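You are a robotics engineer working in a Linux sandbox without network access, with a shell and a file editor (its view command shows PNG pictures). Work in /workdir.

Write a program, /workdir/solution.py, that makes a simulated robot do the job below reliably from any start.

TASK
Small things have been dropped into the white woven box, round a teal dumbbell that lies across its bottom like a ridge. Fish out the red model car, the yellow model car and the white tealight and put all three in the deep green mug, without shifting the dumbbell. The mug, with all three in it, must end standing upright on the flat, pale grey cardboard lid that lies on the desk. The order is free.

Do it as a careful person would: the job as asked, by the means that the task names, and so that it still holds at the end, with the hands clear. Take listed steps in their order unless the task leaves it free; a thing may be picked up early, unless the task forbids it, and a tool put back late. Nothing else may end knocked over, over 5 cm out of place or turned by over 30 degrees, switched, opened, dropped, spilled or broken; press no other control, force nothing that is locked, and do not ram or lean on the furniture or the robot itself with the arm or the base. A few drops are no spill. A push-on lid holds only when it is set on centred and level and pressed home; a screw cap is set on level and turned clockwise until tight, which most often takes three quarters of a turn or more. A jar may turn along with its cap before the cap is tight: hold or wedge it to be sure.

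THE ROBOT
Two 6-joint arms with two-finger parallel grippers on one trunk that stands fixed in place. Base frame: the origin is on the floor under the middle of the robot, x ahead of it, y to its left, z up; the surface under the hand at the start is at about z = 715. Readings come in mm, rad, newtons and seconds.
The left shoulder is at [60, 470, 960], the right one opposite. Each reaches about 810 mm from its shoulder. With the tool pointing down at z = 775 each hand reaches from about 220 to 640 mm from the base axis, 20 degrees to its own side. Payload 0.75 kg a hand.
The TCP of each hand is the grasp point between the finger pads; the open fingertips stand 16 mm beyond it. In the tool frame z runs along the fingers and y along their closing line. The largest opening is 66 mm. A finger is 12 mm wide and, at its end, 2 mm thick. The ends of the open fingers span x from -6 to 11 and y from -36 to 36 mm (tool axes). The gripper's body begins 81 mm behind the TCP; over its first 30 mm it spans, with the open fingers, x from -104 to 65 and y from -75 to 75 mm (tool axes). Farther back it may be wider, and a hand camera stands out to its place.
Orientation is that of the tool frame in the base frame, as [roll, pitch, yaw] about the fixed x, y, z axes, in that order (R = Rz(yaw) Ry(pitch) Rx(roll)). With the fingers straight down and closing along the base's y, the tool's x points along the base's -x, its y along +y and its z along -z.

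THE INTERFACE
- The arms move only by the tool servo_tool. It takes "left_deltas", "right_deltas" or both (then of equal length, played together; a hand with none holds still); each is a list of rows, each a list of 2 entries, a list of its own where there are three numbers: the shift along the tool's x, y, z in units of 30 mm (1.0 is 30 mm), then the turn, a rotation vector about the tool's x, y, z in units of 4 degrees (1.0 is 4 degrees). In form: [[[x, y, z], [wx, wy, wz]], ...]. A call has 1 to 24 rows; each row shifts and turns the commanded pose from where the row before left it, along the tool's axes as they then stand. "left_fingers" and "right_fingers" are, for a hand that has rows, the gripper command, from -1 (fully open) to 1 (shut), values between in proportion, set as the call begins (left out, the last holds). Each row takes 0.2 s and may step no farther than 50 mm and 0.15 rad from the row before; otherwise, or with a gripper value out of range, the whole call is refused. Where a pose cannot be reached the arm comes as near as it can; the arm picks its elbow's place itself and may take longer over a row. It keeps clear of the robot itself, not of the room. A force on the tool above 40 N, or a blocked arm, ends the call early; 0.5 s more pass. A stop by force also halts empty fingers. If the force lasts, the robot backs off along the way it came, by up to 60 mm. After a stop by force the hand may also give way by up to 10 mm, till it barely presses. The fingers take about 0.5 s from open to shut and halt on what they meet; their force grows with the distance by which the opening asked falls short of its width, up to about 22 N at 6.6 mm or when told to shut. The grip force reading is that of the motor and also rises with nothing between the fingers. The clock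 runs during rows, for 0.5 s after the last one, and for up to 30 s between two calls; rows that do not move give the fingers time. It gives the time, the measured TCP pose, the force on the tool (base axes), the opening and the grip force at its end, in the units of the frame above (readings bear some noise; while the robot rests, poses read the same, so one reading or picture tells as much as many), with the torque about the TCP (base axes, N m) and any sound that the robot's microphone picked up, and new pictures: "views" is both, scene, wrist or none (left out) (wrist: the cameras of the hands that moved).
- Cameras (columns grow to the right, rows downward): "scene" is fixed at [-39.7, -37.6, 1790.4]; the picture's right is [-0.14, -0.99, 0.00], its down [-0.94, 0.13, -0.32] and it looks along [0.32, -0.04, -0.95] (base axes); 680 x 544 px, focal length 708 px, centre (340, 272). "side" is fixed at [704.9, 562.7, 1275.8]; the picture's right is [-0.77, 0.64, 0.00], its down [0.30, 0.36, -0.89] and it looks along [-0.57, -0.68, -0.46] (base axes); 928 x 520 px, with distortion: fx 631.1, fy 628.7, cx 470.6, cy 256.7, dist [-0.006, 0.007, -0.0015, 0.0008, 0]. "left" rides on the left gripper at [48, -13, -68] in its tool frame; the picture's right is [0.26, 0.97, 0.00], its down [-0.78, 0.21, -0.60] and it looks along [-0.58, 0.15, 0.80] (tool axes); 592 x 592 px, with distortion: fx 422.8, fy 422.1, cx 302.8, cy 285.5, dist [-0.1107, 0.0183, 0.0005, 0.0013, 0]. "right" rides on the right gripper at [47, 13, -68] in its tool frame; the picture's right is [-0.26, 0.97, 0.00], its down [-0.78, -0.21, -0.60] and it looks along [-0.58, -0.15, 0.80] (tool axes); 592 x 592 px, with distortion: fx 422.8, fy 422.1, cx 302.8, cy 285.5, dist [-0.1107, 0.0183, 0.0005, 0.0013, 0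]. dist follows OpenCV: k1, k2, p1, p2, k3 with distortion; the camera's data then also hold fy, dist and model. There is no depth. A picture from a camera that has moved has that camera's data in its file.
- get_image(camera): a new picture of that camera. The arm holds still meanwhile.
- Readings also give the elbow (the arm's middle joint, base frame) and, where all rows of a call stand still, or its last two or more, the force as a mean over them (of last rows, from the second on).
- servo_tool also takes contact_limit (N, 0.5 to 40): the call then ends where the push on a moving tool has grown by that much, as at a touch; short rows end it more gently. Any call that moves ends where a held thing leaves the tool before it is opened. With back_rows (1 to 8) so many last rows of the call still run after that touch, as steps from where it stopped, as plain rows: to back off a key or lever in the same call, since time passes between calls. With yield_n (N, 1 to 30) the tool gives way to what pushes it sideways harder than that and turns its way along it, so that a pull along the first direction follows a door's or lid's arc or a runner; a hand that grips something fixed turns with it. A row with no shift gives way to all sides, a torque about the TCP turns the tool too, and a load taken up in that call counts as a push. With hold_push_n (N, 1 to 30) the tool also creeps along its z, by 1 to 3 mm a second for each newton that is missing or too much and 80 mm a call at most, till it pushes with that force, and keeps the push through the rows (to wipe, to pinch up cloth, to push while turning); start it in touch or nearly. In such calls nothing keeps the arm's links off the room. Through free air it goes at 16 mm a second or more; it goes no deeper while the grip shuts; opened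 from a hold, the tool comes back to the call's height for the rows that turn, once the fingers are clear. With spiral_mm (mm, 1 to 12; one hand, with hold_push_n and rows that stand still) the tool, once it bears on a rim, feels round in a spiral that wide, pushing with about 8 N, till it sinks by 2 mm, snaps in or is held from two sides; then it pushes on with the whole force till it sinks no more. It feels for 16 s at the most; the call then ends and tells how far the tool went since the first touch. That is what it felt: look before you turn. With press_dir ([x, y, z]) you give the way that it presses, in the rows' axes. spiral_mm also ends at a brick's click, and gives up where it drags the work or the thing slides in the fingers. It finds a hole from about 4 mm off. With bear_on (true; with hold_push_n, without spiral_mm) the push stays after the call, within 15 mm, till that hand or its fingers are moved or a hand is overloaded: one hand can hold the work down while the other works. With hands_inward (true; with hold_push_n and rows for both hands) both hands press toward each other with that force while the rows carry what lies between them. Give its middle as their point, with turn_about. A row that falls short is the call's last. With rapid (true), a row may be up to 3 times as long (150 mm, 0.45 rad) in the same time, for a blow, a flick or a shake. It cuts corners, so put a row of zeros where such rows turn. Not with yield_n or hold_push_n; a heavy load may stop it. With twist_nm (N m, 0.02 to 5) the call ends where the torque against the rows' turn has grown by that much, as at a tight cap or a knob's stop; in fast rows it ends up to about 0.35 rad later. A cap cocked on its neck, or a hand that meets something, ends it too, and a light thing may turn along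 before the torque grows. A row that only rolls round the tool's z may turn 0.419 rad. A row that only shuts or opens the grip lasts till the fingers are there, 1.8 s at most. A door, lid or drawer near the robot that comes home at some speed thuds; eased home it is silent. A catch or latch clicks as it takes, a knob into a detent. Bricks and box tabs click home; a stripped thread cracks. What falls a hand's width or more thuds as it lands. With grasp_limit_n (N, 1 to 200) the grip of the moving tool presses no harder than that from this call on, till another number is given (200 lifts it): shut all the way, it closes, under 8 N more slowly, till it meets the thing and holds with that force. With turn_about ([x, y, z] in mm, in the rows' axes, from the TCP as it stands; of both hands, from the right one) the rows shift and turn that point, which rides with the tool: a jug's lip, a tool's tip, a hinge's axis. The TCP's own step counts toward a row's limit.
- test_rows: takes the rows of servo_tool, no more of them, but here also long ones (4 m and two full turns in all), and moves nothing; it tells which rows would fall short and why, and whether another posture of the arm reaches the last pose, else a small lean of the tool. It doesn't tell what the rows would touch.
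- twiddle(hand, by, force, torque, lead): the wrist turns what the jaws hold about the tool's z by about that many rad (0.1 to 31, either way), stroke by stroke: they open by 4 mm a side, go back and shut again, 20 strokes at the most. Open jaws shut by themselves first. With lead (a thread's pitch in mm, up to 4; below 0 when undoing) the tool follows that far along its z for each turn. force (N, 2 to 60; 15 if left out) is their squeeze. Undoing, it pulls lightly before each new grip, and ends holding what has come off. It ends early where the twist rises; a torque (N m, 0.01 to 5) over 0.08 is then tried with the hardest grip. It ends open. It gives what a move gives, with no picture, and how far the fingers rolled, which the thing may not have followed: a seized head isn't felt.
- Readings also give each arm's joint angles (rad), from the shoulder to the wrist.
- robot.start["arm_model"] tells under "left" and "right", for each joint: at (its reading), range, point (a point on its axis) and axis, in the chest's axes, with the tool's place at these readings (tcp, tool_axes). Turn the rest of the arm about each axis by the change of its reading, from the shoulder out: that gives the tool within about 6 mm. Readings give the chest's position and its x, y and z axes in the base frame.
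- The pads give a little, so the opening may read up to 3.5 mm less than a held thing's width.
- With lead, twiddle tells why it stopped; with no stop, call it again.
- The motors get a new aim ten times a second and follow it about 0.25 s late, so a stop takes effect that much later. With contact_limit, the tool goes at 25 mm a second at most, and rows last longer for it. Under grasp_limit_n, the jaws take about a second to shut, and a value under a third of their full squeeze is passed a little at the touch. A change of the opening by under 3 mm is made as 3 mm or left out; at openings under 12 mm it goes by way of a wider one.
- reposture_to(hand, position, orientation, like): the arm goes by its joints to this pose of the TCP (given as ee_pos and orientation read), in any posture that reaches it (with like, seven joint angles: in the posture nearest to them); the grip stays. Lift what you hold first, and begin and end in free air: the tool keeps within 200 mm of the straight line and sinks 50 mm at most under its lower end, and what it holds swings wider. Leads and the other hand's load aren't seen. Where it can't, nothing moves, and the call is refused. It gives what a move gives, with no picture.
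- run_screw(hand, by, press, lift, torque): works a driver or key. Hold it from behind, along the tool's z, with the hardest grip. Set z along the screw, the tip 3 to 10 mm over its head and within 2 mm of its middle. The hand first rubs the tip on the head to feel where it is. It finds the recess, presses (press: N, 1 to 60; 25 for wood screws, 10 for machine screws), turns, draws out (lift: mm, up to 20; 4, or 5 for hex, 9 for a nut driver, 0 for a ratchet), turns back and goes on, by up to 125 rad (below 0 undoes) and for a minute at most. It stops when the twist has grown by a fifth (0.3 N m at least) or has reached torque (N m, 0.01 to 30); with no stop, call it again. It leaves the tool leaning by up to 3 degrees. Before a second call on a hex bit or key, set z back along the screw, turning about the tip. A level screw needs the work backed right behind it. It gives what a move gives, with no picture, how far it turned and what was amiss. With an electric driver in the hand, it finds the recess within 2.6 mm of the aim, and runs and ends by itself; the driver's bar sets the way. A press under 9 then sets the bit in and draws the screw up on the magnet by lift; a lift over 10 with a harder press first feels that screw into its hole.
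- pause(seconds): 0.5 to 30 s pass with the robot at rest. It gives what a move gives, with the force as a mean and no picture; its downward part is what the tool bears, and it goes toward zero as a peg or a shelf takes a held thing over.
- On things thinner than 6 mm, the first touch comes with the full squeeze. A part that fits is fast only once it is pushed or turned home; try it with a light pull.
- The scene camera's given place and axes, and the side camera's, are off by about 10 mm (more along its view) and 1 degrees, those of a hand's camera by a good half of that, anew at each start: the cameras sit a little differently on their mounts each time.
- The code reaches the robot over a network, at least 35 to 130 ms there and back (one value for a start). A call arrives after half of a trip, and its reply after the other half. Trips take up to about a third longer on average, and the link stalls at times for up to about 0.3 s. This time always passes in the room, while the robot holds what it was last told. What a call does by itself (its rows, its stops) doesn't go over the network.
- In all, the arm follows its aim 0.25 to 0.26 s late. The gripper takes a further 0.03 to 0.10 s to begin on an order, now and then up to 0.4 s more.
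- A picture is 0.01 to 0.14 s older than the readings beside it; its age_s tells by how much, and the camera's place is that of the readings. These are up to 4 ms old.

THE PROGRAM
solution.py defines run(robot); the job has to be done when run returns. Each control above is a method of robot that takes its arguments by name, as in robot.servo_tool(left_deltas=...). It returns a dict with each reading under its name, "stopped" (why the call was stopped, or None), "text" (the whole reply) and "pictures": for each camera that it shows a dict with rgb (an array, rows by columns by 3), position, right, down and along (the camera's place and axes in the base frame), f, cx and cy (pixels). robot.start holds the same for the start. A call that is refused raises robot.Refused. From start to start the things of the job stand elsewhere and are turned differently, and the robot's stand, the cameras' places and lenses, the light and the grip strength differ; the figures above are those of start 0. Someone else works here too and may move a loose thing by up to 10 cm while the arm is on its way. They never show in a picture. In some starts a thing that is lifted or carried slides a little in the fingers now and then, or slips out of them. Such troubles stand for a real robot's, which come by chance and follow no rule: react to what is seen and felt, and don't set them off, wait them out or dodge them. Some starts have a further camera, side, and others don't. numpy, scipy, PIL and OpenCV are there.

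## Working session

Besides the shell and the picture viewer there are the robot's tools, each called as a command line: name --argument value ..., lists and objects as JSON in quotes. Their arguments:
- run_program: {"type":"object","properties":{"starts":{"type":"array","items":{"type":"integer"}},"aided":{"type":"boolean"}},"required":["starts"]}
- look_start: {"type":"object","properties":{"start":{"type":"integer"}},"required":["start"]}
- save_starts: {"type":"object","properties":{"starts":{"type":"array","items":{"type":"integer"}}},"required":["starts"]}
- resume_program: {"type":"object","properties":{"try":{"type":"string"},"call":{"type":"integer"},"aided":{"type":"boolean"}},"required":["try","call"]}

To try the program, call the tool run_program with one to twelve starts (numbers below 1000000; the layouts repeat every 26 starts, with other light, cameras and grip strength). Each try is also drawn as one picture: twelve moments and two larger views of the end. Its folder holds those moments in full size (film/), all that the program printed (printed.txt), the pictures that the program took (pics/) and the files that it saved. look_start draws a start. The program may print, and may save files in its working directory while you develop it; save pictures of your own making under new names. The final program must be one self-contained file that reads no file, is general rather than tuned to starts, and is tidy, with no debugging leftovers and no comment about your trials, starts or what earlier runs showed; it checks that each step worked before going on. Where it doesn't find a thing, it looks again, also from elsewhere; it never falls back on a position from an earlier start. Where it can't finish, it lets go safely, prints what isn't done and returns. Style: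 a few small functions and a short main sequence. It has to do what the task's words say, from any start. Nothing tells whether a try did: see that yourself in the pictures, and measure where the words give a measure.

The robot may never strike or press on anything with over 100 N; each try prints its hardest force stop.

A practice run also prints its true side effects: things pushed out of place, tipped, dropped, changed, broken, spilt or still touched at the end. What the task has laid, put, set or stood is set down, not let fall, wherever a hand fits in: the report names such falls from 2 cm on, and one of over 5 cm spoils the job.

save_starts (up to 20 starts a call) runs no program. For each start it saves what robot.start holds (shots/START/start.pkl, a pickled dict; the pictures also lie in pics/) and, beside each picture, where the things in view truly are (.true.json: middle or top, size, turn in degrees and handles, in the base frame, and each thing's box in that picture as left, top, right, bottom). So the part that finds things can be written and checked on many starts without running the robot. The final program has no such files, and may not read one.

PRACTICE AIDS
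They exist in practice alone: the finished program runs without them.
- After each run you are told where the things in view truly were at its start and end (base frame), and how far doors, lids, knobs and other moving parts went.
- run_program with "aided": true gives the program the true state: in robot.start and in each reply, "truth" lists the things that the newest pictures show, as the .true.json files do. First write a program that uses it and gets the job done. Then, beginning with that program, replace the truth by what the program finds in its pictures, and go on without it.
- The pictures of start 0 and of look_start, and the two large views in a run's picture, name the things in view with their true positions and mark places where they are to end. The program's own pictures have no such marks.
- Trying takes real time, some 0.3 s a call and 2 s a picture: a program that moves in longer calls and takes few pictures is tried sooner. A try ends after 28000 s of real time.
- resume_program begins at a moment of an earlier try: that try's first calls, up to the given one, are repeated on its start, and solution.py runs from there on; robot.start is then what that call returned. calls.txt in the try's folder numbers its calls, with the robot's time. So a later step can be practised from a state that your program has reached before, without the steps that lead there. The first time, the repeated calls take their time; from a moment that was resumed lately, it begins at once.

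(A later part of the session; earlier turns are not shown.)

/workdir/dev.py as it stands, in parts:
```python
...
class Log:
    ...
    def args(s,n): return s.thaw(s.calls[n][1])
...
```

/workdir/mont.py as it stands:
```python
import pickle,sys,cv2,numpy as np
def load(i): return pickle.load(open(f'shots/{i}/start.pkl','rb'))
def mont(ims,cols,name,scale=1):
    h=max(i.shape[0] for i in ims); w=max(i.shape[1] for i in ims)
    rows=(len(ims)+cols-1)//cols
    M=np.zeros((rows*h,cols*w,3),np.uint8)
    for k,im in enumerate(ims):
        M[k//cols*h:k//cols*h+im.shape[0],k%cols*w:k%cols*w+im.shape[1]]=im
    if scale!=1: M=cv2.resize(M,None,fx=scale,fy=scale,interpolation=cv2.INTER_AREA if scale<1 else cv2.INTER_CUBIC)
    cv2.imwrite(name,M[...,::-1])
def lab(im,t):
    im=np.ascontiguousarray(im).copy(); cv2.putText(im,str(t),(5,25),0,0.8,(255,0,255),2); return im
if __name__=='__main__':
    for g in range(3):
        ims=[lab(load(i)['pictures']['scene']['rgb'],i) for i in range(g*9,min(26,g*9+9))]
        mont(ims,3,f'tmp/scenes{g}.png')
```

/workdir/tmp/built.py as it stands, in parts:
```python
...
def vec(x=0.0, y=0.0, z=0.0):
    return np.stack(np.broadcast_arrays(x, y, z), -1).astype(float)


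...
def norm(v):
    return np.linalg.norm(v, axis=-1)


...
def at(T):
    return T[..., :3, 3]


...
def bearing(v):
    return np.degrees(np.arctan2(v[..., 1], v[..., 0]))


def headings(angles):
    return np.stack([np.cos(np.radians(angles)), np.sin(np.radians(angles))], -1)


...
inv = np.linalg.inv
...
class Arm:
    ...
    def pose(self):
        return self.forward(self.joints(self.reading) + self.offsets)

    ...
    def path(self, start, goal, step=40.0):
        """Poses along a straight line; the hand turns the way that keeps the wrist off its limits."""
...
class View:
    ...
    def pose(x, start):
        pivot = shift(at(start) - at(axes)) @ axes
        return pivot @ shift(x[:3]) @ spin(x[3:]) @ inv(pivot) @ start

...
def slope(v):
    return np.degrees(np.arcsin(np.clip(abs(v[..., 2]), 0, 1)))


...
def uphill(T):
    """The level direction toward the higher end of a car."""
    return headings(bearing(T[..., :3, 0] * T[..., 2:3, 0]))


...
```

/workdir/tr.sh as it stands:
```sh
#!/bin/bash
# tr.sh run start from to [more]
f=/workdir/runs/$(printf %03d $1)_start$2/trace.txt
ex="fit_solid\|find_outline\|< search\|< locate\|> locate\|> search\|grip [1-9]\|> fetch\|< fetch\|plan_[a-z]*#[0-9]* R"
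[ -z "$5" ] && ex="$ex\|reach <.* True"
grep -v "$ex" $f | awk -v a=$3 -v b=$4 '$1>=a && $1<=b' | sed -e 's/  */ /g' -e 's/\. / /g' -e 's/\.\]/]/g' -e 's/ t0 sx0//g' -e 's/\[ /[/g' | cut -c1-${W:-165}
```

View /workdir/tmp/o.png

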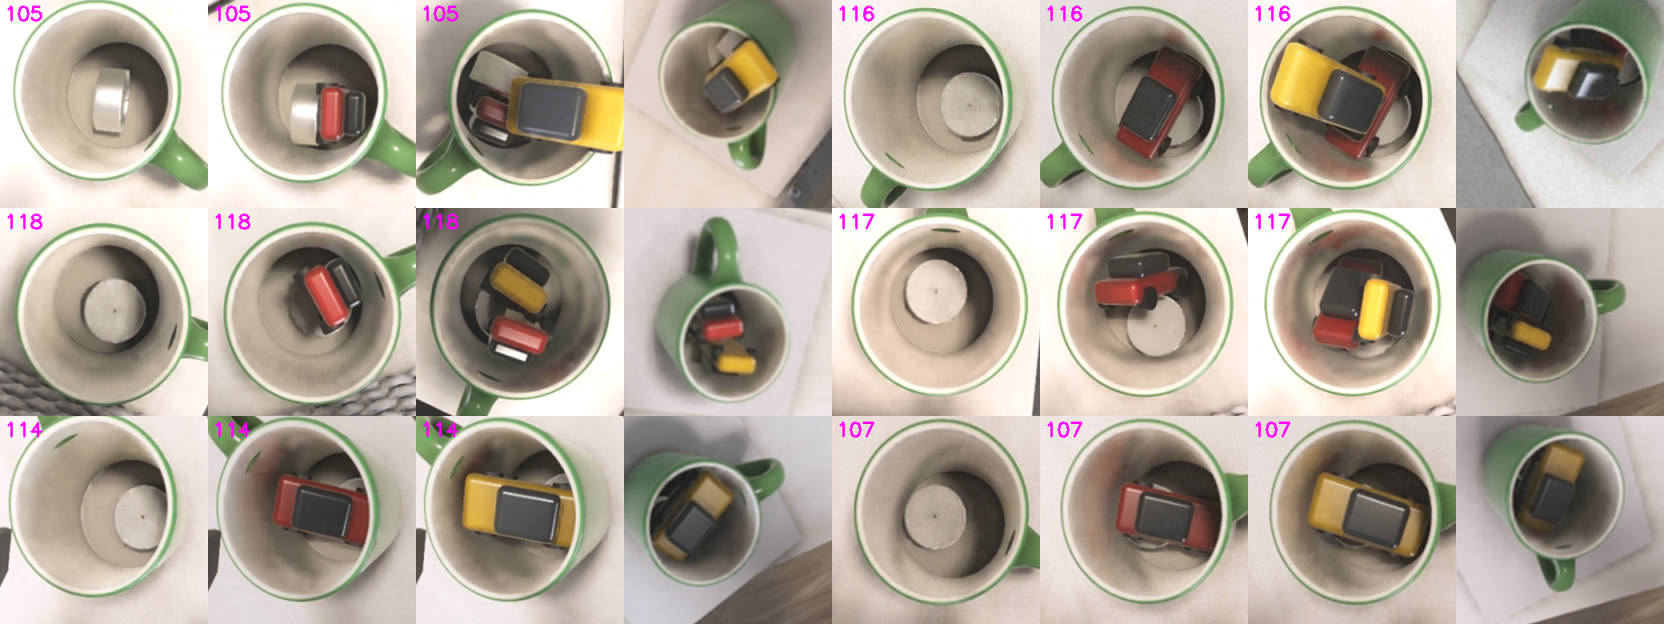

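```bash
cd /workdir && cat > tmp/drops.py <<'E'
import sys,re,os; sys.path.insert(0,'/workdir')
from dev import *
def tr(v,key,near):
    c=[t for t in v.truth.get(key,[]) if norm(np.array(t['centre'])[:2]-near[:2])<45]
    return sorted(c,key=lambda t:t['centre'][2])
for r in map(int,sys.argv[1:]):
  for d in sorted(glob.glob('/workdir/runs/%03d_start*'%r)):
    if not os.path.exists(d+'/log.pkl'): continue
    s=int(d.split('start')[1]); L=Log(r,s); out=[]; last=None
    for n,(f,a) in enumerate(L.calls):
        if f=='in_hand': last=n
        if f=='find_in_mug' and last is not None:
            v,room,name,held=L.args(last); T=v.pose@inv(v.arm.mount)@held; last=None
            V,room,name=L.args(n); rim=at(room['mug'])
            if name=='tealight':
                t=tr(V[0],'tealight',rim); out.append('T tilt%2.0f w%2.0f>%s'%(90-slope(T[:3,2]),v.opening,t[0]['tilt'] if t else '?'))
            else:
                t=tr(V[0],'model car',rim); up=bearing(uphill(T))
                out.append('%s sl%2.0f up%4.0f roll%3.0f > %s'%(name[0].upper(),slope(T[:3,0]),up,slope(T[:3,1]),' '.join('z%d y%d t%d'%(u['centre'][2],u['yaw'],u['tilt']) for u in t[-1:])))
    if out: print(r,s,' | '.join(out))
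E
python tmp/drops.py 11 14 15 16 17; W=190 ./tr.sh 17 104 240 262 all
```

```text
11 27 T tilt12 w38>0 | R sl57 up -47 roll  2 > z760 y113 t21 | Y sl55 up -65 roll  2 > z786 y-73 t11
11 28 T tilt 8 w37>0 | R sl62 up -34 roll  9 > z752 y160 t31 | Y sl57 up -27 roll  4 > z779 y-22 t21
11 29 T tilt17 w38>0 | R sl56 up -44 roll  1 > z753 y154 t46 | Y sl57 up -39 roll  5 > z780 y-40 t39
11 31 T tilt17 w38>180 | R sl58 up  14 roll  4 > z752 y-165 t18 | Y sl58 up  13 roll  1 > z777 y14 t11
11 33 T tilt30 w36>0 | R sl58 up -62 roll  1 > z769 y-121 t94
11 35 T tilt10 w38>0 | R sl55 up   2 roll  2 > z769 y22 t103 | Y sl43 up-134 roll  9 > z770 y-41 t90
11 36 T tilt27 w38>180 | R sl65 up -63 roll  4 > z769 y-48 t102 | Y sl54 up-147 roll 19 > z770 y-74 t90
11 46 T tilt21 w38>0 | R sl61 up -53 roll  9 > z772 y173 t63 | Y sl58 up -47 roll 10 > z786 y-6 t33
14 53 T tilt15 w37>0 | R sl57 up -56 roll  3 > z751 y130 t38 | Y sl53 up -57 roll  7 > z780 y-52 t34
14 57 T tilt24 w27>? | R sl59 up  -9 roll  2 > z777 y-108 t123
14 59 T tilt36 w37>0 | R sl57 up -67 roll  6 > z750 y-141 t180 | Y sl57 up -64 roll 10 > z783 y-50 t18
14 69 T tilt19 w37>0 | R sl57 up -52 roll  4 > z752 y127 t16
14 72 T tilt21 w37>0 | R sl57 up -59 roll 14 > z770 y57 t90 | Y sl53 up  24 roll  6 > z813 y26 t19
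15 74 T tilt12 w37>0 | R sl61 up  -0 roll  9 > z752 y162 t31 | Y sl56 up -22 roll  5 > z780 y-12 t29
16 53 T tilt21 w36>0 | Y sl57 up -44 roll  4 > z767 y101 t117 | R sl48 up  37 roll 23 > z788 y-118 t78
16 57 T tilt 8 w36>90 | R sl64 up  11 roll  4 > z752 y174 t76 | Y sl59 up   1 roll  3 > z781 y12 t30
16 59 T tilt60 w36>0 | R sl62 up -71 roll  8 > z752 y115 t3 | Y sl60 up -67 roll  6 > z776 y-59 t10
16 67 T tilt13 w36>90 | R sl60 up  27 roll  9 > z770 y-156 t12 | Y sl53 up-144 roll  8 > z793 y-151 t8
16 69 T tilt11 w37>0 | Y sl63 up -59 roll  7 > z752 y-42 t36
17 104 T tilt14 w38>0 | R sl58 up-116 roll  4 > z752 y90 t25 | Y sl47 up  34 roll 23 > z777 y-29 t17
17 105 T tilt12 w37>90 | R sl56 up -46 roll  1 > z753 y-33 t90 | Y sl54 up-141 roll  9 > z812 y-103 t37
17 107 T tilt12 w37>0 | R sl54 up -32 roll  3 > z751 y148 t16 | Y sl59 up -34 roll  3 > z776 y-32 t10
17 109 T tilt 8 w38>0 | R sl59 up  19 roll  5 > z752 y-168 t17 | Y sl59 up  10 roll  2 > z776 y19 t11
17 110 T tilt17 w38>0 | R sl55 up  -5 roll  9 > z752 y-170 t7 | Y sl51 up -87 roll 19 > z795 y-54 t54
17 113 T tilt11 w38>0 | R sl57 up  -3 roll  2 > z752 y166 t7 | Y sl58 up -14 roll  6 > z775 y15 t0
17 114 T tilt23 w38>0 | R sl60 up -49 roll  4 > z760 y124 t19 | Y sl56 up -58 roll  0 > z784 y-58 t11
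17 116 T tilt38 w36>0 | R sl57 up -44 roll  1 > z752 y-142 t10 | Y sl55 up -76 roll 14 > z795 y-48 t54
17 117 T tilt 9 w38>0 | R sl57 up   4 roll  7 > z757 y176 t82 | Y sl55 up -14 roll  2 > z771 y-40 t82
17 118 T tilt14 w38>0 | R sl58 up  27 roll  7 > z770 y40 t90 | Y sl47 up-121 roll  5 > z770 y110 t90
 249 reach <[330.4 226.7 910 ] y-90 l-1,-17> True err [0.5 0.8 -0.2] lag [3.3 -2.2 -3.6] n 1 w 51.8
 251 reach <[330.4 226.7 796.5] y-90 l-1,-17> True err [-0.6 -0.5 -2.4] lag [1.5 0.6 6.6] n 2 w 51.8
 251 recheck#31 v36 yellow car -> <[326.9 231.2 735 ] y90 t1 sx1> 0s TRUE [330 230 738] y-90 t0 ; [272 -131 752] y90 t25
 253 reach <[329.5 226.2 768.5] y-90 l-1,-17> True err [-0.6 0 2.2] lag [-2.2 5.4 -8.2] n 1 w 51.8
 254 reach <[329.5 226.2 747.5] y-90 l-1,-17> True err [-0.3 -0.2 -0.9] lag [1.2 2 -5.5] n 1 w 51.8
 257 ** MOVED model car [330 230 738] [335 229 738] yaw -90.0 tilt 0
 257 ** MOVED dumbbell [580 450 741] [334 149 756] yaw -1.0 tilt 0
 257 ** MOVED woven box [330 150 782] [334 149 782] yaw -91.0 tilt 0
 257 grip 0 -> 27.0 at [331 223.1 741.3] lag [-0.4 5.1 -7.4]
 258 ** MOVED model car [335 229 738] [337 230 766] yaw -90.0 tilt 0
 259 ** MOVED model car [337 230 766] [330 237 767] yaw -90.0 tilt 1
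 259 ** MOVED dumbbell [330 150 756] [580 450 741] yaw -6.0 tilt 0
 260 ** MOVED model car [330 237 767] [332 234 769] yaw -90.0 tilt 1
 260 reach <[329.5 226.2 771.5] y-90 l-1,-17> True err [-1.2 1.5 0.8] lag [0.4 0.3 -5 ] n 3 w 27.0
 262 reach <[328.3 227.7 910 ] y-90 l-1,-17> True err [-1.4 1.4 -0.9] lag [4.2 -3.6 9.5] n 1 w 27.0
 262 < pick -> <[6 0 8.2] y180 l-17,-1> 0s TRUE [331 235 906] y-90 t1 ; [272 -131 752] y90 t25
 262 > drop_in L yellow car <[6 0 8.2] y180 l-17,-1>
 262 in_hand#32 v37 yellow car <[6 0 8.2] y180 l-17,-1> -> <[7.1 -0 6.4] y180 l-16,-1> 0s TRUE [331 234 907] y-90 t1 ; [272 -131 752] y90 t25
 262 plan_release#33 L yellow car <[7.1 -0 6.4] y180 l-16,-1> 37 -> (<[272.3 -124.7 842.8] y23 l-40,17> 9.07) 0s 
```

```bash
cd /workdir && cat > tmp/drops2.py <<'E'
import sys,re,os; sys.path.insert(0,'/workdir')
from dev import *
rows=[]
for r in map(int,sys.argv[1:]):
  for d in sorted(glob.glob('/workdir/runs/%03d_start*'%r)):
    if not os.path.exists(d+'/log.pkl'): continue
    s=int(d.split('start')[1]); L=Log(r,s); last=None; k=0
    for n,(f,a) in enumerate(L.calls):
        if f=='in_hand': last=n
        if f=='find_in_mug' and last is not None:
            v,room,name,held=L.args(last); tool=v.pose@inv(v.arm.mount); T=tool@held; last=None
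            V,room,name=L.args(n); m=V[0].truth['mug'][0]; c=np.array(m['centre'])+vec(*(-19*headings(m['yaw'])),48)
            key='tealight' if name=='tealight' else 'model car'
            b=min(v.truth.get(key,[]),key=lambda t:norm(np.array(t['centre'])-at(T)),default=None)
            if b is None or b['centre'][2]>850: continue
            e=max([t for t in V[0].truth.get(key,[]) if norm(np.array(t['centre'])[:2]-c[:2])<45],key=lambda t:t['centre'][2],default=None)
            u=uphill(T) if name!='tealight' else headings(bearing(tool[:3,0])); o=np.array(b['centre'])-c
            k+=1
            if e: rows.append((k,e['centre'][2],r,s,'along %4.1f across %4.1f z %2.0f tilt %2.0f held %s -> z%d t%d'%(o[:2]@u,o[0]*u[1]-o[1]*u[0],o[2],b['tilt'],at(held),e['centre'][2],e['tilt'])))
for x in sorted(rows): print(x[0],x[2],x[3],x[4])
E
python tmp/drops2.py 14 15 16 17
```

```text
1 14 53 along -1.3 across -3.8 z 11 tilt 16 held [ 3.2  0.  12.7] -> z730 t0
1 14 59 along -2.4 across  1.7 z  8 tilt 36 held [ 2.4  0.  15.8] -> z730 t0
1 14 69 along -6.9 across  2.0 z 11 tilt 19 held [ 0.4  0.  12.3] -> z730 t0
1 14 72 along -3.8 across -3.7 z 17 tilt 21 held [ 5.3  0.  12.8] -> z730 t0
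1 15 74 along -2.0 across -5.3 z  5 tilt 14 held [ 1.6  0.  10.8] -> z730 t0
1 16 53 along  2.1 across -0.4 z  9 tilt 20 held [2.1 0.  8.2] -> z730 t0
1 16 59 along -0.9 across  1.5 z 10 tilt 61 held [ 1.2  0.  11.2] -> z730 t0
1 16 69 along -3.1 across  3.9 z  8 tilt 13 held [ 2.8  0.  12.1] -> z730 t0
1 17 104 along  2.5 across -2.9 z  4 tilt 10 held [ 0.5  0.  13.8] -> z730 t0
1 17 107 along  0.9 across -2.6 z  8 tilt 22 held [ 0.3  0.  15.9] -> z730 t0
1 17 109 along  2.8 across -3.1 z  3 tilt  2 held [ 1.1  0.  11.9] -> z730 t0
1 17 110 along  2.7 across  1.8 z 14 tilt 13 held [ 0.6  0.  12.2] -> z730 t0
1 17 113 along  6.6 across -3.1 z  7 tilt 11 held [-0.4  0.  11.5] -> z730 t0
1 17 114 along  0.1 across -4.6 z 20 tilt 31 held [ 3.9  0.  13.5] -> z730 t0
1 17 116 along  0.2 across -0.3 z  9 tilt 38 held [ 1.1  0.  12.6] -> z730 t0
1 17 117 along -0.6 across -4.7 z  8 tilt  5 held [ 2.9  0.  12.3] -> z730 t0
1 17 118 along  0.8 across -2.0 z  2 tilt  4 held [ 1.2  0.  15.5] -> z730 t0
1 16 57 along -0.2 across -0.9 z  2 tilt  8 held [2.5 0.  8.4] -> z741 t90
1 16 67 along -0.5 across -1.0 z  2 tilt 13 held [1.4 0.  6.3] -> z741 t90
1 17 105 along  0.8 across  0.7 z 14 tilt 19 held [ 1.4  0.  14.8] -> z741 t90
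2 14 59 along -2.7 across  1.3 z 19 tilt 59 held [ 3.9 -0.3  4.7] -> z750 t180
2 14 53 along -6.0 across -0.4 z 17 tilt 58 held [ 4.4 -0.3 10.1] -> z751 t38
2 17 107 along -1.0 across -1.7 z 16 tilt 55 held [ 2.8 -0.2 12.4] -> z751 t16
2 14 69 along -0.6 across  0.8 z 16 tilt 59 held [-1.3 -0.1 14.3] -> z752 t16
2 15 74 along  1.4 across -1.3 z 10 tilt 64 held [ 6.9 -0.1 13.6] -> z752 t31
2 16 57 along -2.4 across  1.3 z 10 tilt 66 held [ 4.3  0.  13.9] -> z752 t76
2 16 59 along -5.8 across  1.4 z 18 tilt 64 held [ 4.2 -0.5  5.4] -> z752 t3
2 16 69 along -2.2 across -0.2 z 12 tilt 65 held [ 6.3 -0.7  7.8] -> z752 t36
2 17 104 along  0.5 across -0.8 z 17 tilt 60 held [ 2.5 -0.1  6.6] -> z752 t25
2 17 109 along -1.6 across  1.3 z 11 tilt 61 held [ 3.4 -0.1  7.7] -> z752 t17
2 17 110 along  1.2 across  0.5 z 18 tilt 57 held [ 4.2 -0.   6.4] -> z752 t7
2 17 113 along  1.0 across  0.2 z  9 tilt 58 held [ 6.  -0.4  9.6] -> z752 t7
2 17 116 along  2.6 across -2.5 z 15 tilt 58 held [ 4.  -0.1  9.5] -> z752 t10
2 17 105 along -8.6 across -1.3 z 17 tilt 57 held [ 4.9 -0.1 11.7] -> z753 t90
2 17 117 along  3.7 across -0.8 z 18 tilt 59 held [ 3.4 -0.1  6.8] -> z757 t82
2 17 114 along -2.6 across -0.1 z 13 tilt 61 held [ 4.3 -0.4 10.4] -> z760 t19
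2 16 53 along -2.3 across -1.9 z  9 tilt 59 held [ 5.1 -0.3  9.8] -> z767 t117
2 14 72 along  1.0 across  4.7 z 22 tilt 65 held [3.1 0.  6. ] -> z770 t90
2 16 67 along -0.2 across -1.9 z  5 tilt 62 held [ 4.2  0.1 12.7] -> z770 t12
2 17 118 along  0.2 across -0.3 z  9 tilt 58 held [ 3.2  0.1 11.1] -> z770 t90
2 14 57 along  4.4 across  0.9 z  9 tilt 18 held [-1.5 -0.1 10.7] -> z777 t123
3 17 118 along  1.2 across -3.2 z 26 tilt 48 held [ 4.1 -0.4  7.3] -> z770 t90
3 17 117 along -1.8 across -1.7 z 12 tilt 57 held [ 6.1 -0.5  6.4] -> z771 t82
3 17 113 along  0.3 across  1.2 z  9 tilt 58 held [ 4.9 -0.4  7.5] -> z775 t0
3 16 59 along -4.5 across  0.5 z 20 tilt 62 held [ 5.  -0.4  5.8] -> z776 t10
3 17 107 along -1.6 across  1.1 z  9 tilt 63 held [ 2.  -0.3 15.7] -> z776 t10
3 17 109 along  1.8 across  1.1 z 11 tilt 59 held [ 5.2 -0.2  5.8] -> z776 t11
3 17 104 along  0.8 across -5.7 z 22 tilt 56 held [ 7.1 -0.   6.1] -> z777 t17
3 14 53 along -6.7 across  2.9 z 15 tilt 56 held [ 1.7 -0.1 13.2] -> z780 t34
3 15 74 along  1.0 across  1.5 z 14 tilt 58 held [ 3.7 -0.3  5.5] -> z780 t29
3 16 57 along -3.1 across  0.7 z 11 tilt 60 held [4.3 0.  8.9] -> z781 t30
3 14 59 along -2.7 across  1.2 z 14 tilt 60 held [ 3.5 -0.3 15.3] -> z783 t18
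3 17 114 along -2.1 across -0.5 z 12 tilt 57 held [ 5.3 -0.5  5.3] -> z784 t11
3 16 53 along  1.3 across -3.9 z 21 tilt 57 held [ 4.6 -0.3 10.8] -> z788 t78
3 16 67 along -1.9 across -0.6 z 14 tilt 55 held [ 5.3 -0.5  7.5] -> z793 t8
3 17 110 along  0.4 across  4.9 z 21 tilt 58 held [ 6.  -0.3  6.5] -> z795 t54
3 17 116 along  1.4 across  2.8 z 15 tilt 58 held [ 4.5 -0.4  8.4] -> z795 t54
3 17 105 along -0.2 across  5.1 z 25 tilt 56 held [ 4.7 -0.2 10. ] -> z812 t37
3 14 72 along -1.1 across -1.3 z 29 tilt 52 held [ 5.3 -0.4 14. ] -> z813 t19
```

```bash
cd /workdir && ls && wc -l src/* && cat build.sh && cat src/10_head* src/15_shapes* src/20_arm*
```

```text
ba.py
build.sh
dev.py
dev_collect.py
dev_tail.py
geo.py
lib0.py
mont.py
pics
rep.py
runs
shots
solution.py
src
start0
tmp
tr.sh
truth.py
   91 src/10_head.py
   81 src/15_shapes.py
  168 src/20_arm.py
  105 src/30_view.py
   87 src/40_calib.py
   99 src/50_find.py
  152 src/55_outline.py
  194 src/60_plan.py
  289 src/70_job.py
 1266 total
#!/bin/bash
cd /workdir; cat src/[0-9]*.py > solution.py
if [ "$1" = dev ]; then cat dev_tail.py >> solution.py; fi
python -c "import solution" && wc -l solution.py
"""Fish two model cars and a tealight out of the woven box into the mug, and stand the mug on the lid.

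Lengths are in mm and angles in degrees; a pose is a 4 x 4 matrix, and most helpers take batches of poses.
"""
import itertools
from functools import cached_property

import cv2
import numpy as np
from scipy.optimize import least_squares
from scipy.spatial.transform import Rotation

DESK = 715.0                                    # height of the desk top
HOVER = 910.0                                   # from this height on, a hand and its load clear the box
UP = np.array([0.0, 0.0, 1.0])


class Failed(Exception):
    """A step that could not be done."""


# ---------------------------------------------------------------- geometry

def vec(x=0.0, y=0.0, z=0.0):
    return np.stack(np.broadcast_arrays(x, y, z), -1).astype(float)


def grid(*axes):
    """All combinations of the values, one row each."""
    return np.stack(np.meshgrid(*axes, indexing="ij"), -1).reshape(-1, len(axes)).astype(float)


def norm(v):
    return np.linalg.norm(v, axis=-1)


def shift(v):
    v = np.asarray(v, float)
    T = np.tile(np.eye(4), v.shape[:-1] + (1, 1))
    T[..., :3, 3] = v
    return T


def spin(v):
    """The turn by a rotation vector."""
    v = np.asarray(v, float)
    T = shift(0 * v)
    T[..., :3, :3] = Rotation.from_rotvec(v.reshape(-1, 3), degrees=True).as_matrix().reshape(v.shape + (3,))
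    return T


def turn(axis, angle):
    return spin(vec(**{axis: angle}))


def at(T):
    return T[..., :3, 3]


def place(T, points):
    return points @ np.swapaxes(T[..., :3, :3], -1, -2) + at(T)[..., None, :]


def bearing(v):
    return np.degrees(np.arctan2(v[..., 1], v[..., 0]))


def headings(angles):
    return np.stack([np.cos(np.radians(angles)), np.sin(np.radians(angles))], -1)


def ring(radius, z=0.0, n=24):
    return vec(*radius * headings(np.arange(n) * 360 / n).T, z)


def rectangle(x, y, z, n=10):
    corners = vec((x, -x, -x, x, x), (y, y, -y, -y, y), z)
    return np.concatenate([np.linspace(a, b, n, endpoint=False) for a, b in zip(corners, corners[1:])])


def softened(errors, scale):
    """Errors whose squares grow only slowly beyond the scale, so that outliers count little."""
    return scale * np.sign(errors) * np.sqrt(np.log1p((errors / scale) ** 2))


def downward(yaw, lean_x=0.0, lean_y=0.0):
    """Fingers down, turned by yaw, then the top of the hand leant toward the base's x and y."""
    return spin(vec(-np.asarray(lean_y), lean_x)) @ turn("z", yaw) @ turn("y", 180)


inv = np.linalg.inv


# ---------------------------------------------------------------- shapes
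# A room is a dict of the poses of the things found so far. Each shape gives the distance from points in its own axes.

def block(*spans):
    """Distance to a block, given as (coordinate, from, to) for each of its axes; negative inside."""
    out = [abs(value - (low + high) / 2) - (high - low) / 2 for value, low, high in spans]
    return np.sqrt(sum(np.maximum(o, 0) ** 2 for o in out)) + np.minimum(np.max(out, 0), 0)


def box_plan(x, y):
    """Distance outward from the inner face of the box's walls."""
    return block((x, -90, 90), (y, -120, 120)) - 20


def car_shape(x, y, z):
    """Body, cabin and wheels of a car that is either way up."""
    return np.min([block((x, -31, 31), (y, -14, 14), (z, -6, 6)), block((x, -19, 19), (y, -12, 12), (z, -16, 16)),
                   block((abs(x), 13, 25), (y, -15.5, 15.5), (z, -10, 10))], 0)


def dumbbell_shape(x, y, z):
    hexagon = np.maximum(abs(z), 0.866 * abs(y) + 0.5 * abs(z))
    return np.minimum(block((abs(x), 51, 94), (hexagon, -33, 33)), block((x, -60, 60), (np.hypot(y, z), -16, 16)))


def mug_shape(x, y, z):
    return np.minimum(block((np.hypot(x, y), 34, 39), (z, -95, 0)), block((x, 39, 77), (y, -7, 7), (z, -80, -8)))


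SHAPES = {
    "box": lambda x, y, z: block((box_plan(x, y), 0, 12), (z, 0, 135)),
    "dumbbell": dumbbell_shape,
    "mug": mug_shape,
    "red car": car_shape,
    "yellow car": car_shape,
    "tealight": lambda x, y, z: block((np.hypot(x, y), -19, 19), (z, -8.5, 8.5)),
}
BULKY = ("box", "dumbbell", "mug")


def local(T, points):
    return np.moveaxis((points - at(T)) @ T[:3, :3], -1, 0)


def gap(room, points, names=BULKY):
    """Distance from the points to the nearest of the named things, or to the plate that the robot stands on."""
    plate = block(*zip(np.moveaxis(points, -1, 0), (-300, -650, 780), (190, 650, 835)))
    return np.min([plate] + [SHAPES[name](*local(room[name], points)) for name in names if name in room], 0)


def wall_gap(room, points, within):
    """Distance to the box, taken as solid beyond its walls for a hand within it, and else as solid all through."""
    x, y, z = local(room["box"], points)
    return block((box_plan(x, y), *((0, 999) if within else (-999, 12))), (z, -999, 135))


def in_box(room, points):
    return box_plan(*local(room["box"], points)[:2]) < 5


def in_mug(room, points):
    return norm((points - at(room["mug"]))[..., :2]) < 34


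def ground(room, points):
    """Height of what lies under the points: the desk, the lid, or the bottom of the box or the mug."""
    height = DESK + 8.0 * in_box(room, points) if "box" in room else np.full(points.shape[:-1], DESK)
    if "lid" in room:
        x, y, _ = local(room["lid"], points)
        height = height + 13.0 * ((abs(x) < 86) & (abs(y) < 101))
    if "mug" in room:
        height = np.where(in_mug(room, points), room["mug"][2, 3] - 87, height)
    return height


def finger(heights):
    """Points round the +y finger at these heights over its tip, in the tool's axes, with the gripper shut."""
    h, across, outer = grid(heights, (-1, 0, 1), (0, 1)).T
    return vec(2.7 + across * np.minimum(5.5 + 0.34 * h, 28), 0.04 * h + outer * np.minimum(2 + 0.42 * h, 24), 16.5 - h)


# ---------------------------------------------------------------- the arms

JOINT_RANGE = np.array([(-120, 11, 36, -100, 15, -168), (120, 150, 150, 100, 122, 168)])
LAG_RANGE = np.array([(-1, -1.4, -2.5, -1.5, -1.5, -1.5), (1, 4, 1.5, 1.5, 1.5, 1.5)])
BACKLASH = np.array([0.15, 2.0, 0.7, 0, 0, 0])  # by how much friction changes a joint's lag when it turns back
STILL = [[0, 0, 0], [0, 0, 0]]


class Arm:
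    """One arm with its hand camera. All its poses are corrected by the calibration."""

    def __init__(self, robot, side):
        self.robot, self.side, self.reply = robot, side, robot.start
        model = robot.start["arm_model"][side]
        shoulder, elbow, wrist = np.array(model["point"])[[1, 3, 5]]
        self.shoulder = shoulder + robot.start["chest position"]
        self.links = norm(np.diff([shoulder, elbow, wrist, model["tcp"]], axis=0))
        self.mount = self.nominal_mount = inv(self.reading) @ camera_pose(robot.start["pictures"][side])
        self.offsets, self.parked, self.other = np.zeros(6), False, None
        self.taken = None                                       # the pose and opening from which the fingers were shut
        self.start_anew()

    def start_anew(self):
        self.sent, self.ways = self.reading, np.zeros(6)        # the last commanded pose, and the way each joint last turned

    def joints(self, T):
        """Heading, rise of the upper arm, bend of the elbow, and roll, pitch, roll of the wrist."""
        upper, fore, hand = self.links
        wrist = at(T) - hand * T[..., :3, 2] - self.shoulder
        span = np.minimum(norm(wrist), upper + fore)
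        rise = np.degrees(np.arcsin(wrist[..., 2] / norm(wrist)))
        above, below = (np.degrees(np.arccos(np.clip((a * a + span ** 2 - b * b) / (2 * a * span), -1, 1)))
                        for a, b in ((upper, fore), (fore, upper)))
        rest = turn("y", rise - below) @ turn("z", -bearing(wrist)) @ T @ turn("y", -90)
        angles = Rotation.from_matrix(rest[..., :3, :3].reshape(-1, 3, 3)).as_euler("XYX", degrees=True)
        return np.concatenate([vec(bearing(wrist), rise + above, above + below), angles.reshape(wrist.shape)], -1)

    def forward(self, q):
        upper, fore, hand = (shift(vec(length)) for length in self.links)
        heading, rise, bend, roll, pitch, twist = np.moveaxis(q, -1, 0)
        return (shift(self.shoulder) @ turn("z", heading) @ turn("y", -rise) @ upper @ turn("y", bend) @ fore
                @ turn("x", roll) @ turn("y", pitch) @ turn("x", twist) @ hand @ turn("y", 90))

    def spare(self, T):
        """How far the joints stay from their limits; below zero the pose is out of reach."""
        q = self.joints(T) - self.offsets
        return np.minimum(q - JOINT_RANGE[0], JOINT_RANGE[1] - q).min(-1)

    @property
    def reading(self):
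        T = shift(self.reply[self.side + "_ee_pos"])
        T[:3, :3] = Rotation.from_euler("xyz", self.reply[self.side + "_orientation"]).as_matrix()
        return T

    @property
    def pose(self):
        return self.forward(self.joints(self.reading) + self.offsets)

    @property
    def opening(self):
        return self.reply[self.side + "_gripper_width"]

    @property
    def holds(self):
        return self.taken is not None and self.opening > 1.5

    def path(self, start, goal, step=40.0):
        """Poses along a straight line; the hand turns the way that keeps the wrist off its limits."""
        q0, q1 = self.joints(start), self.joints(goal)
        count = int(max(norm(at(goal) - at(start)) / step, abs(q1 - q0).sum() / 12)) + 1
        part = np.linspace(0, 1, count + 1)[:, None]
        poses = self.forward(q0 + part * (q1 - q0))
        poses[:, :3, 3] = at(start) + part * (at(goal) - at(start))
        return poses

    def play(self, rows, **more):
        for k in range(0, len(rows), 24):
            self.reply = self.robot.servo_tool(**{self.side + "_deltas": rows[k:k + 24]}, **more)
            if self.reply["stopped"]:
                self.start_anew()
                return False
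        return True

    def move(self, goal, step=40.0):
        """One move to the goal that allows for the joints' lag. False if it was stopped."""
        q = self.joints(self.path(self.pose, goal, step)) - self.offsets
        ways = np.where(abs(q[-1] - q[-2]) > 0.1, np.sign(q[-1] - q[-2]), self.ways)
        lag = np.clip(self.joints(self.sent) - self.joints(self.reading) + BACKLASH * (ways - self.ways) / 2, *LAG_RANGE)
        poses = self.forward(q + lag)
        poses[0], rows = self.sent, []
        for a, b in zip(poses, poses[1:]):
            twist = Rotation.from_matrix(a[:3, :3].T @ b[:3, :3]).as_rotvec(degrees=True)
            parts = int(max(norm(twist) / 8, norm(at(b) - at(a)) / 48)) + 1
            for k in range(parts):
                rows.append([((at(b) - at(a)) @ (a @ spin(twist * k / parts))[:3, :3] / 30 / parts).tolist(), (twist / 4 / parts).tolist()])
        self.sent, self.ways = poses[-1], ways
        return self.play(rows)

    def reach(self, goal, step=40.0, within=1.3):
        """Moves, and makes up for what the soft joints fall short. False if stopped or held up."""
        miss = np.inf
        for _ in range(4):
            if not self.move(goal, step):
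                return False
            before, miss = miss, norm((at(goal) - at(self.pose)) * (1, 1, 0.5))
            if miss < within or miss > max(0.8 * before, within + 3):
                break
        return miss < within + 3

    def travel(self, goal):
        """Rises clear of everything on the desk and goes to a pose up there, with the other arm out of the way."""
        if not self.other.parked:
            self.other.park()
        self.parked = False
        return self.rise() and self.move(goal)

    def rise(self):
        pose = self.pose
        return pose[2, 3] > HOVER - 15 or self.reach(lifted(pose), 25, within=8)

    def park(self):
        self.rise()
        self.parked = self.move(shift([300, self.shoulder[1], 1000]) @ downward(0))

    def grip(self, opening):
        self.taken = (self.pose, self.opening) if opening == 0 else None
        self.play([STILL] * 5, **{self.side + "_fingers": float(np.clip(1 - opening / 33, -1, 1))})

    def settle(self, goal):
        """Comes down to the goal in short steps, or till what the hand holds stands on something."""
        self.move(shift(10 * UP) @ goal, 8)
        for height in (5, 1, -3):
            if not self.move(shift(height * UP) @ goal, 4) or self.pose[2, 3] > goal[2, 3] + height + 4:
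                break

    def withdraw(self):
        """Sets anything that the hand still holds down where it was taken, then rises and opens."""
        if self.holds:
            pose, opening = self.taken
            if self.travel(lifted(pose)) and self.reach(lifted(pose), within=3) and self.reach(shift(30 * UP) @ pose, 25):
                self.settle(shift(3 * UP) @ pose)
            self.grip(opening)
        self.rise()
        self.grip(66)

    def drag(self, touch, way):
        """Presses lightly down and draws along what the fingertips meet at the pose of the touch, for as long as
        they stay on top of it. Then rises."""
        axes, rows = self.pose[:3, :3], [STILL] * 12
        for _ in range(4):
            pressed = self.play(rows, hold_push_n=3, press_dir=(-UP @ axes).tolist())
            if not (pressed and -8 < self.pose[2, 3] - touch[2, 3] < 6):
                break
            rows = [STILL] * 6 + [[(way @ axes / 30 / 18).tolist(), [0, 0, 0]]] * 6
        self.start_anew()
        self.rise()
        self.start_anew()                       # pressing has shifted the commanded pose, so it is set to the measured one
        position, orientation, like = (self.reply[self.side + key] for key in ("_ee_pos", "_orientation", "_joint angles"))
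        self.reply = self.robot.reposture_to(hand=self.side, position=position, orientation=orientation, like=like)

    def look(self):
        return View(self.robot.get_image(camera=self.side)["pictures"][self.side], self)


def lifted(pose):
    return shift(vec(z=np.maximum(HOVER - pose[..., 2, 3], 0))) @ pose
```

```bash
cd /workdir && cat src/30_view* src/40_calib*
```

```text
# ---------------------------------------------------------------- pictures

COLOURS = {"red car": (-14, 13, 0.3), "yellow car": (34, 58, 0.4), "dumbbell": (155, 190, 0.28), "mug": (75, 145, 0.2)}


def camera_pose(picture):
    T = shift(picture["position"])
    T[:3, :3] = Rotation.from_matrix(np.array([picture[k] for k in ("right", "down", "along")]).T).as_matrix()
    return T


class View:
    """A picture without its lens distortion, and where it was taken from."""

    def __init__(self, picture, arm=None):
        self.K = np.array([[picture["f"], 0, picture["cx"]], [0, picture.get("fy", picture["f"]), picture["cy"]], [0, 0, 1]])
        self.rgb = cv2.undistort(np.ascontiguousarray(picture["rgb"]), self.K, np.array(picture.get("dist", np.zeros(5))))
        self.pose, self.arm = camera_pose(picture), arm
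        if arm:
            self.side, self.joints, self.opening = arm.side, arm.joints(arm.reading), arm.opening
            self.pose = arm.pose @ arm.mount

    def project(self, points):
        p = (points - at(self.pose)) @ (self.pose[:3, :3] @ self.K.T)
        return p[..., :2] / np.maximum(p[..., 2:], 1.0)

    def scale(self, points):
        """Pixels to the mm at the points."""
        return self.K[0, 0] / np.maximum((points - at(self.pose)) @ self.pose[:3, 2], 20)

    def rays(self, pixels):
        """Unit directions of pixels in the camera's own axes."""
        d = np.concatenate([pixels, np.ones_like(pixels[..., :1])], -1) @ inv(self.K).T
        return d / norm(d)[..., None]

    def lift(self, pixels, z):
        """The points at height z that the pixels show."""
        d = self.rays(np.asarray(pixels, float)) @ self.pose[:3, :3].T
        return at(self.pose) + d * (z - self.pose[2, 3]) / np.minimum(d[..., 2:], -1e-3)

    def sample(self, image, pixels):
        column, row = (np.clip(pixels[..., k] + 0.5, 0, image.shape[1 - k] - 1).astype(int) for k in (0, 1))
        return image[row, column]

    @cached_property
    def clear(self):
        """The part of the picture that is neither its border nor a finger."""
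        image = np.zeros(self.rgb.shape[:2], bool)
        image[5:-5, 5:-5] = True
        for side in (-1, 1) if self.arm else ():
            image &= ~self.covered_by((finger((0, 50, 62)) + (0, self.opening / 2, 0)) * (1, side, 1))
        return image

    def covered_by(self, corners):
        """The part of the picture that a solid covers, given in the tool's axes."""
        image = np.zeros(self.rgb.shape[:2], np.uint8)
        pixels = self.project(place(self.pose @ inv(self.arm.mount), corners))
        cv2.fillConvexPoly(image, cv2.convexHull(np.clip(pixels, -9000, 9000).astype(np.int32)), 1)
        return cv2.dilate(image, np.ones((5, 5))) > 0

    def shows(self, room, points, skip=None):
        """Whether the points are in the picture with nothing bulky in front of them."""
        return self.sample(self.clear, self.project(points)) & in_sight(room, points, at(self.pose), skip)

    @cached_property
    def hsv(self):
        """Hue, saturation and brightness, once the colour cast is taken out."""
        rgb = cv2.GaussianBlur(self.rgb.astype(np.float32), (0, 0), 0.7)
        dim = rgb.min(2)
        white = np.median(rgb[dim >= np.percentile(dim, 70)], 0)
        return np.moveaxis(cv2.cvtColor(rgb / white, cv2.COLOR_RGB2HSV), -1, 0)

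    def mask(self, name):
        low, high, vivid = COLOURS[name]
        hue, saturation, value = self.hsv
        return ((hue - low) % 360 < high - low) & (saturation > vivid) & (saturation * value > 0.05)

    @cached_property
    def coloured(self):
        return np.any([self.mask(name) for name in COLOURS if name != "mug"], 0)

    def patches(self, name):
        """The pixels of each patch that has a thing's colour, largest first."""
        mask = self.mask(name)
        labels = cv2.connectedComponents(cv2.dilate(mask.astype(np.uint8), np.ones((3, 3))))[1][mask]
        pixels, counts = np.argwhere(mask)[:, ::-1].astype(float), np.bincount(labels)
        return [pixels[labels == k] for k in np.argsort(-counts)[:30] if counts[k] > 15]

    @cached_property
    def edges(self):
        """The way across the edge at each pixel, as a doubled angle; of length 1 at any edge that is clear of the grain."""
        image = cv2.GaussianBlur(np.log(self.rgb.astype(np.float32).sum(2) + 60), (0, 0), 0.8)
        slope = cv2.Scharr(image, -1, 1, 0) + 1j * cv2.Scharr(image, -1, 0, 1)
        field = slope ** 2 / (abs(slope) ** 2 + (3 * np.percentile(abs(slope[self.clear]), 30)) ** 2 + 0.01)
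        return np.dstack([field.real, field.imag]) * self.clear[..., None]


def in_sight(room, points, eyes, skip=None):
    """Whether nothing bulky stands between the points and the eyes."""
    way = eyes - points
    steps = np.arange(8.0, 200, 6).reshape((-1,) + (1,) * way.ndim)
    line = points + way * np.minimum(steps / norm(way)[..., None], 1)
    return gap(room, line, [name for name in BULKY if name != skip]).min(0) > 1.5


# ---------------------------------------------------------------- calibration

def match_features(views):
    """Pairs of like spots in different views: the two views' numbers and the two rays."""
    found, pairs = [], []
    for view in views:
        grey = cv2.createCLAHE(2, (4, 4)).apply(cv2.cvtColor(view.rgb, cv2.COLOR_RGB2GRAY))
        spots, looks = cv2.SIFT_create(1500, contrastThreshold=0.02, enable_precise_upscale=True).detectAndCompute(grey, None)
        found.append((cv2.KeyPoint_convert(spots).astype(float), np.sqrt(looks / looks.sum(1, keepdims=True))))
    for i, j in itertools.combinations(range(len(views)), 2):
        gaps = 2 - 2 * found[i][1] @ found[j][1].T
        rows, best = np.arange(len(gaps)), gaps.argmin(1)
        least = gaps[rows, best]
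        gaps[rows, best] = 2
        rival = np.minimum(gaps.min(1), gaps.min(0)[best])
        a, b = found[i][0], found[j][0][best]
        good = (least < 0.6 * rival) & (norm(a - b) > 3)
        pairs.append((np.full(good.sum(), i), np.full(good.sum(), j), views[i].rays(a[good]), views[j].rays(b[good])))
    return [np.concatenate(column) for column in zip(*pairs)]


def intersect(cameras, pairs):
    """For each pair of rays, by how many pixels they miss each other, and where they meet."""
    i, j, a, b = pairs
    a, b = np.einsum("nij,nj->ni", cameras[i, :3, :3], a), np.einsum("nij,nj->ni", cameras[j, :3, :3], b)
    base = at(cameras[j]) - at(cameras[i])
    na, nb, across = np.cross(base, a), np.cross(base, b), np.cross(a, b)
    depth = (nb * across).sum(1) / (across ** 2).sum(1)
    return 420 * (na * b).sum(1) / np.hypot(norm(na), norm(nb)), at(cameras[i]) + a * depth[:, None]


TIP_WAYS = headings(np.array([[-70, -55, -40, -25, -10], [-110, -125, -140, -155, -170]]))


def fingertip_reach(views):
    """How far each finger, the dark shape that all views share, reaches into the picture in several directions."""
    bright = np.percentile([view.rgb.max(2) for view in views], 80, axis=0)
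    dark = cv2.morphologyEx((bright < 0.62 * np.median(bright[:200])).astype(np.uint8), cv2.MORPH_OPEN, np.ones((3, 3)))
    _, labels = cv2.connectedComponents(dark)
    height, width = dark.shape
    reach = []
    for ways, columns in zip(TIP_WAYS, (slice(0, width // 8), slice(-width // 8, None))):
        finger = np.bincount(labels[height // 2:, columns].ravel(), minlength=2)[1:].argmax() + 1
        reach.append((np.argwhere(labels == finger)[:, ::-1] @ ways.T).max(0))
    return np.array(reach)


def calibrate(arms, views):
    """Finds the joints' offsets and the cameras' mounts that make the views agree with each other and with the
    fingertips that they show. Returns the points in the room that were matched, and whether the fit is sound."""
    own = [[k for k, view in enumerate(views) if view.side == arm.side] for arm in arms]
    reach = [fingertip_reach([views[k] for k in mine]) for mine in own]
    tips = np.array([[vec(x, side * y, 16.5) for x in (-2.5, 8) for y in (33.4, 35.4)] for side in (-1, 1)])
    spread = np.tile([1.2, 0.6, 0.6, 2.5, 1.5, 2, 3, 3, 6, 0.7, 0.7, 0.7], len(arms))
    pairs = match_features(views)

    def model(x):
        cameras, mounts, tip_errors = np.zeros((len(views), 4, 4)), [], []
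        for arm, mine, seen, y in zip(arms, own, reach, x.reshape(-1, 12)):
            mounts.append(arm.nominal_mount @ shift(y[6:9]) @ spin(y[9:]))
            cameras[mine] = arm.forward(np.array([views[k].joints for k in mine]) + y[:6]) @ mounts[-1]
            p = place(inv(mounts[-1]), tips) @ views[mine[0]].K.T
            tip_errors.append((p[..., :2] / p[..., 2:] @ TIP_WAYS.transpose(0, 2, 1)).max(1) - seen)
        return cameras, mounts, np.ravel(tip_errors)

    def errors(x, scale):
        cameras, _, tip_errors = model(x)
        misses = softened(intersect(cameras, pairs)[0], scale) / scale if scale else []
        return np.concatenate([misses, softened(tip_errors, 4), x / spread])

    x = np.zeros(len(spread))
    for scale in (0, 12, 5, 2, 1):
        x = least_squares(errors, x, args=(scale,), x_scale=spread, max_nfev=20).x
        if scale:
            keep = abs(intersect(model(x)[0], pairs)[0]) < 5 * scale
            pairs = [column[keep] for column in pairs]
    cameras, mounts, tip_errors = model(x)
    for arm, mount, y in zip(arms, mounts, x.reshape(-1, 12)):
        arm.mount, arm.offsets = mount, y[:6]
    for view, camera in zip(views, cameras):
        view.pose = camera
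    misses, points = intersect(cameras, pairs)
    good = abs(misses) < 1.5
    enough = all((np.isin(pairs[0], mine) & np.isin(pairs[1], mine) & good).sum() > 120 for mine in own)
    return points[good], enough and np.percentile(abs(tip_errors), 90) < 4
```

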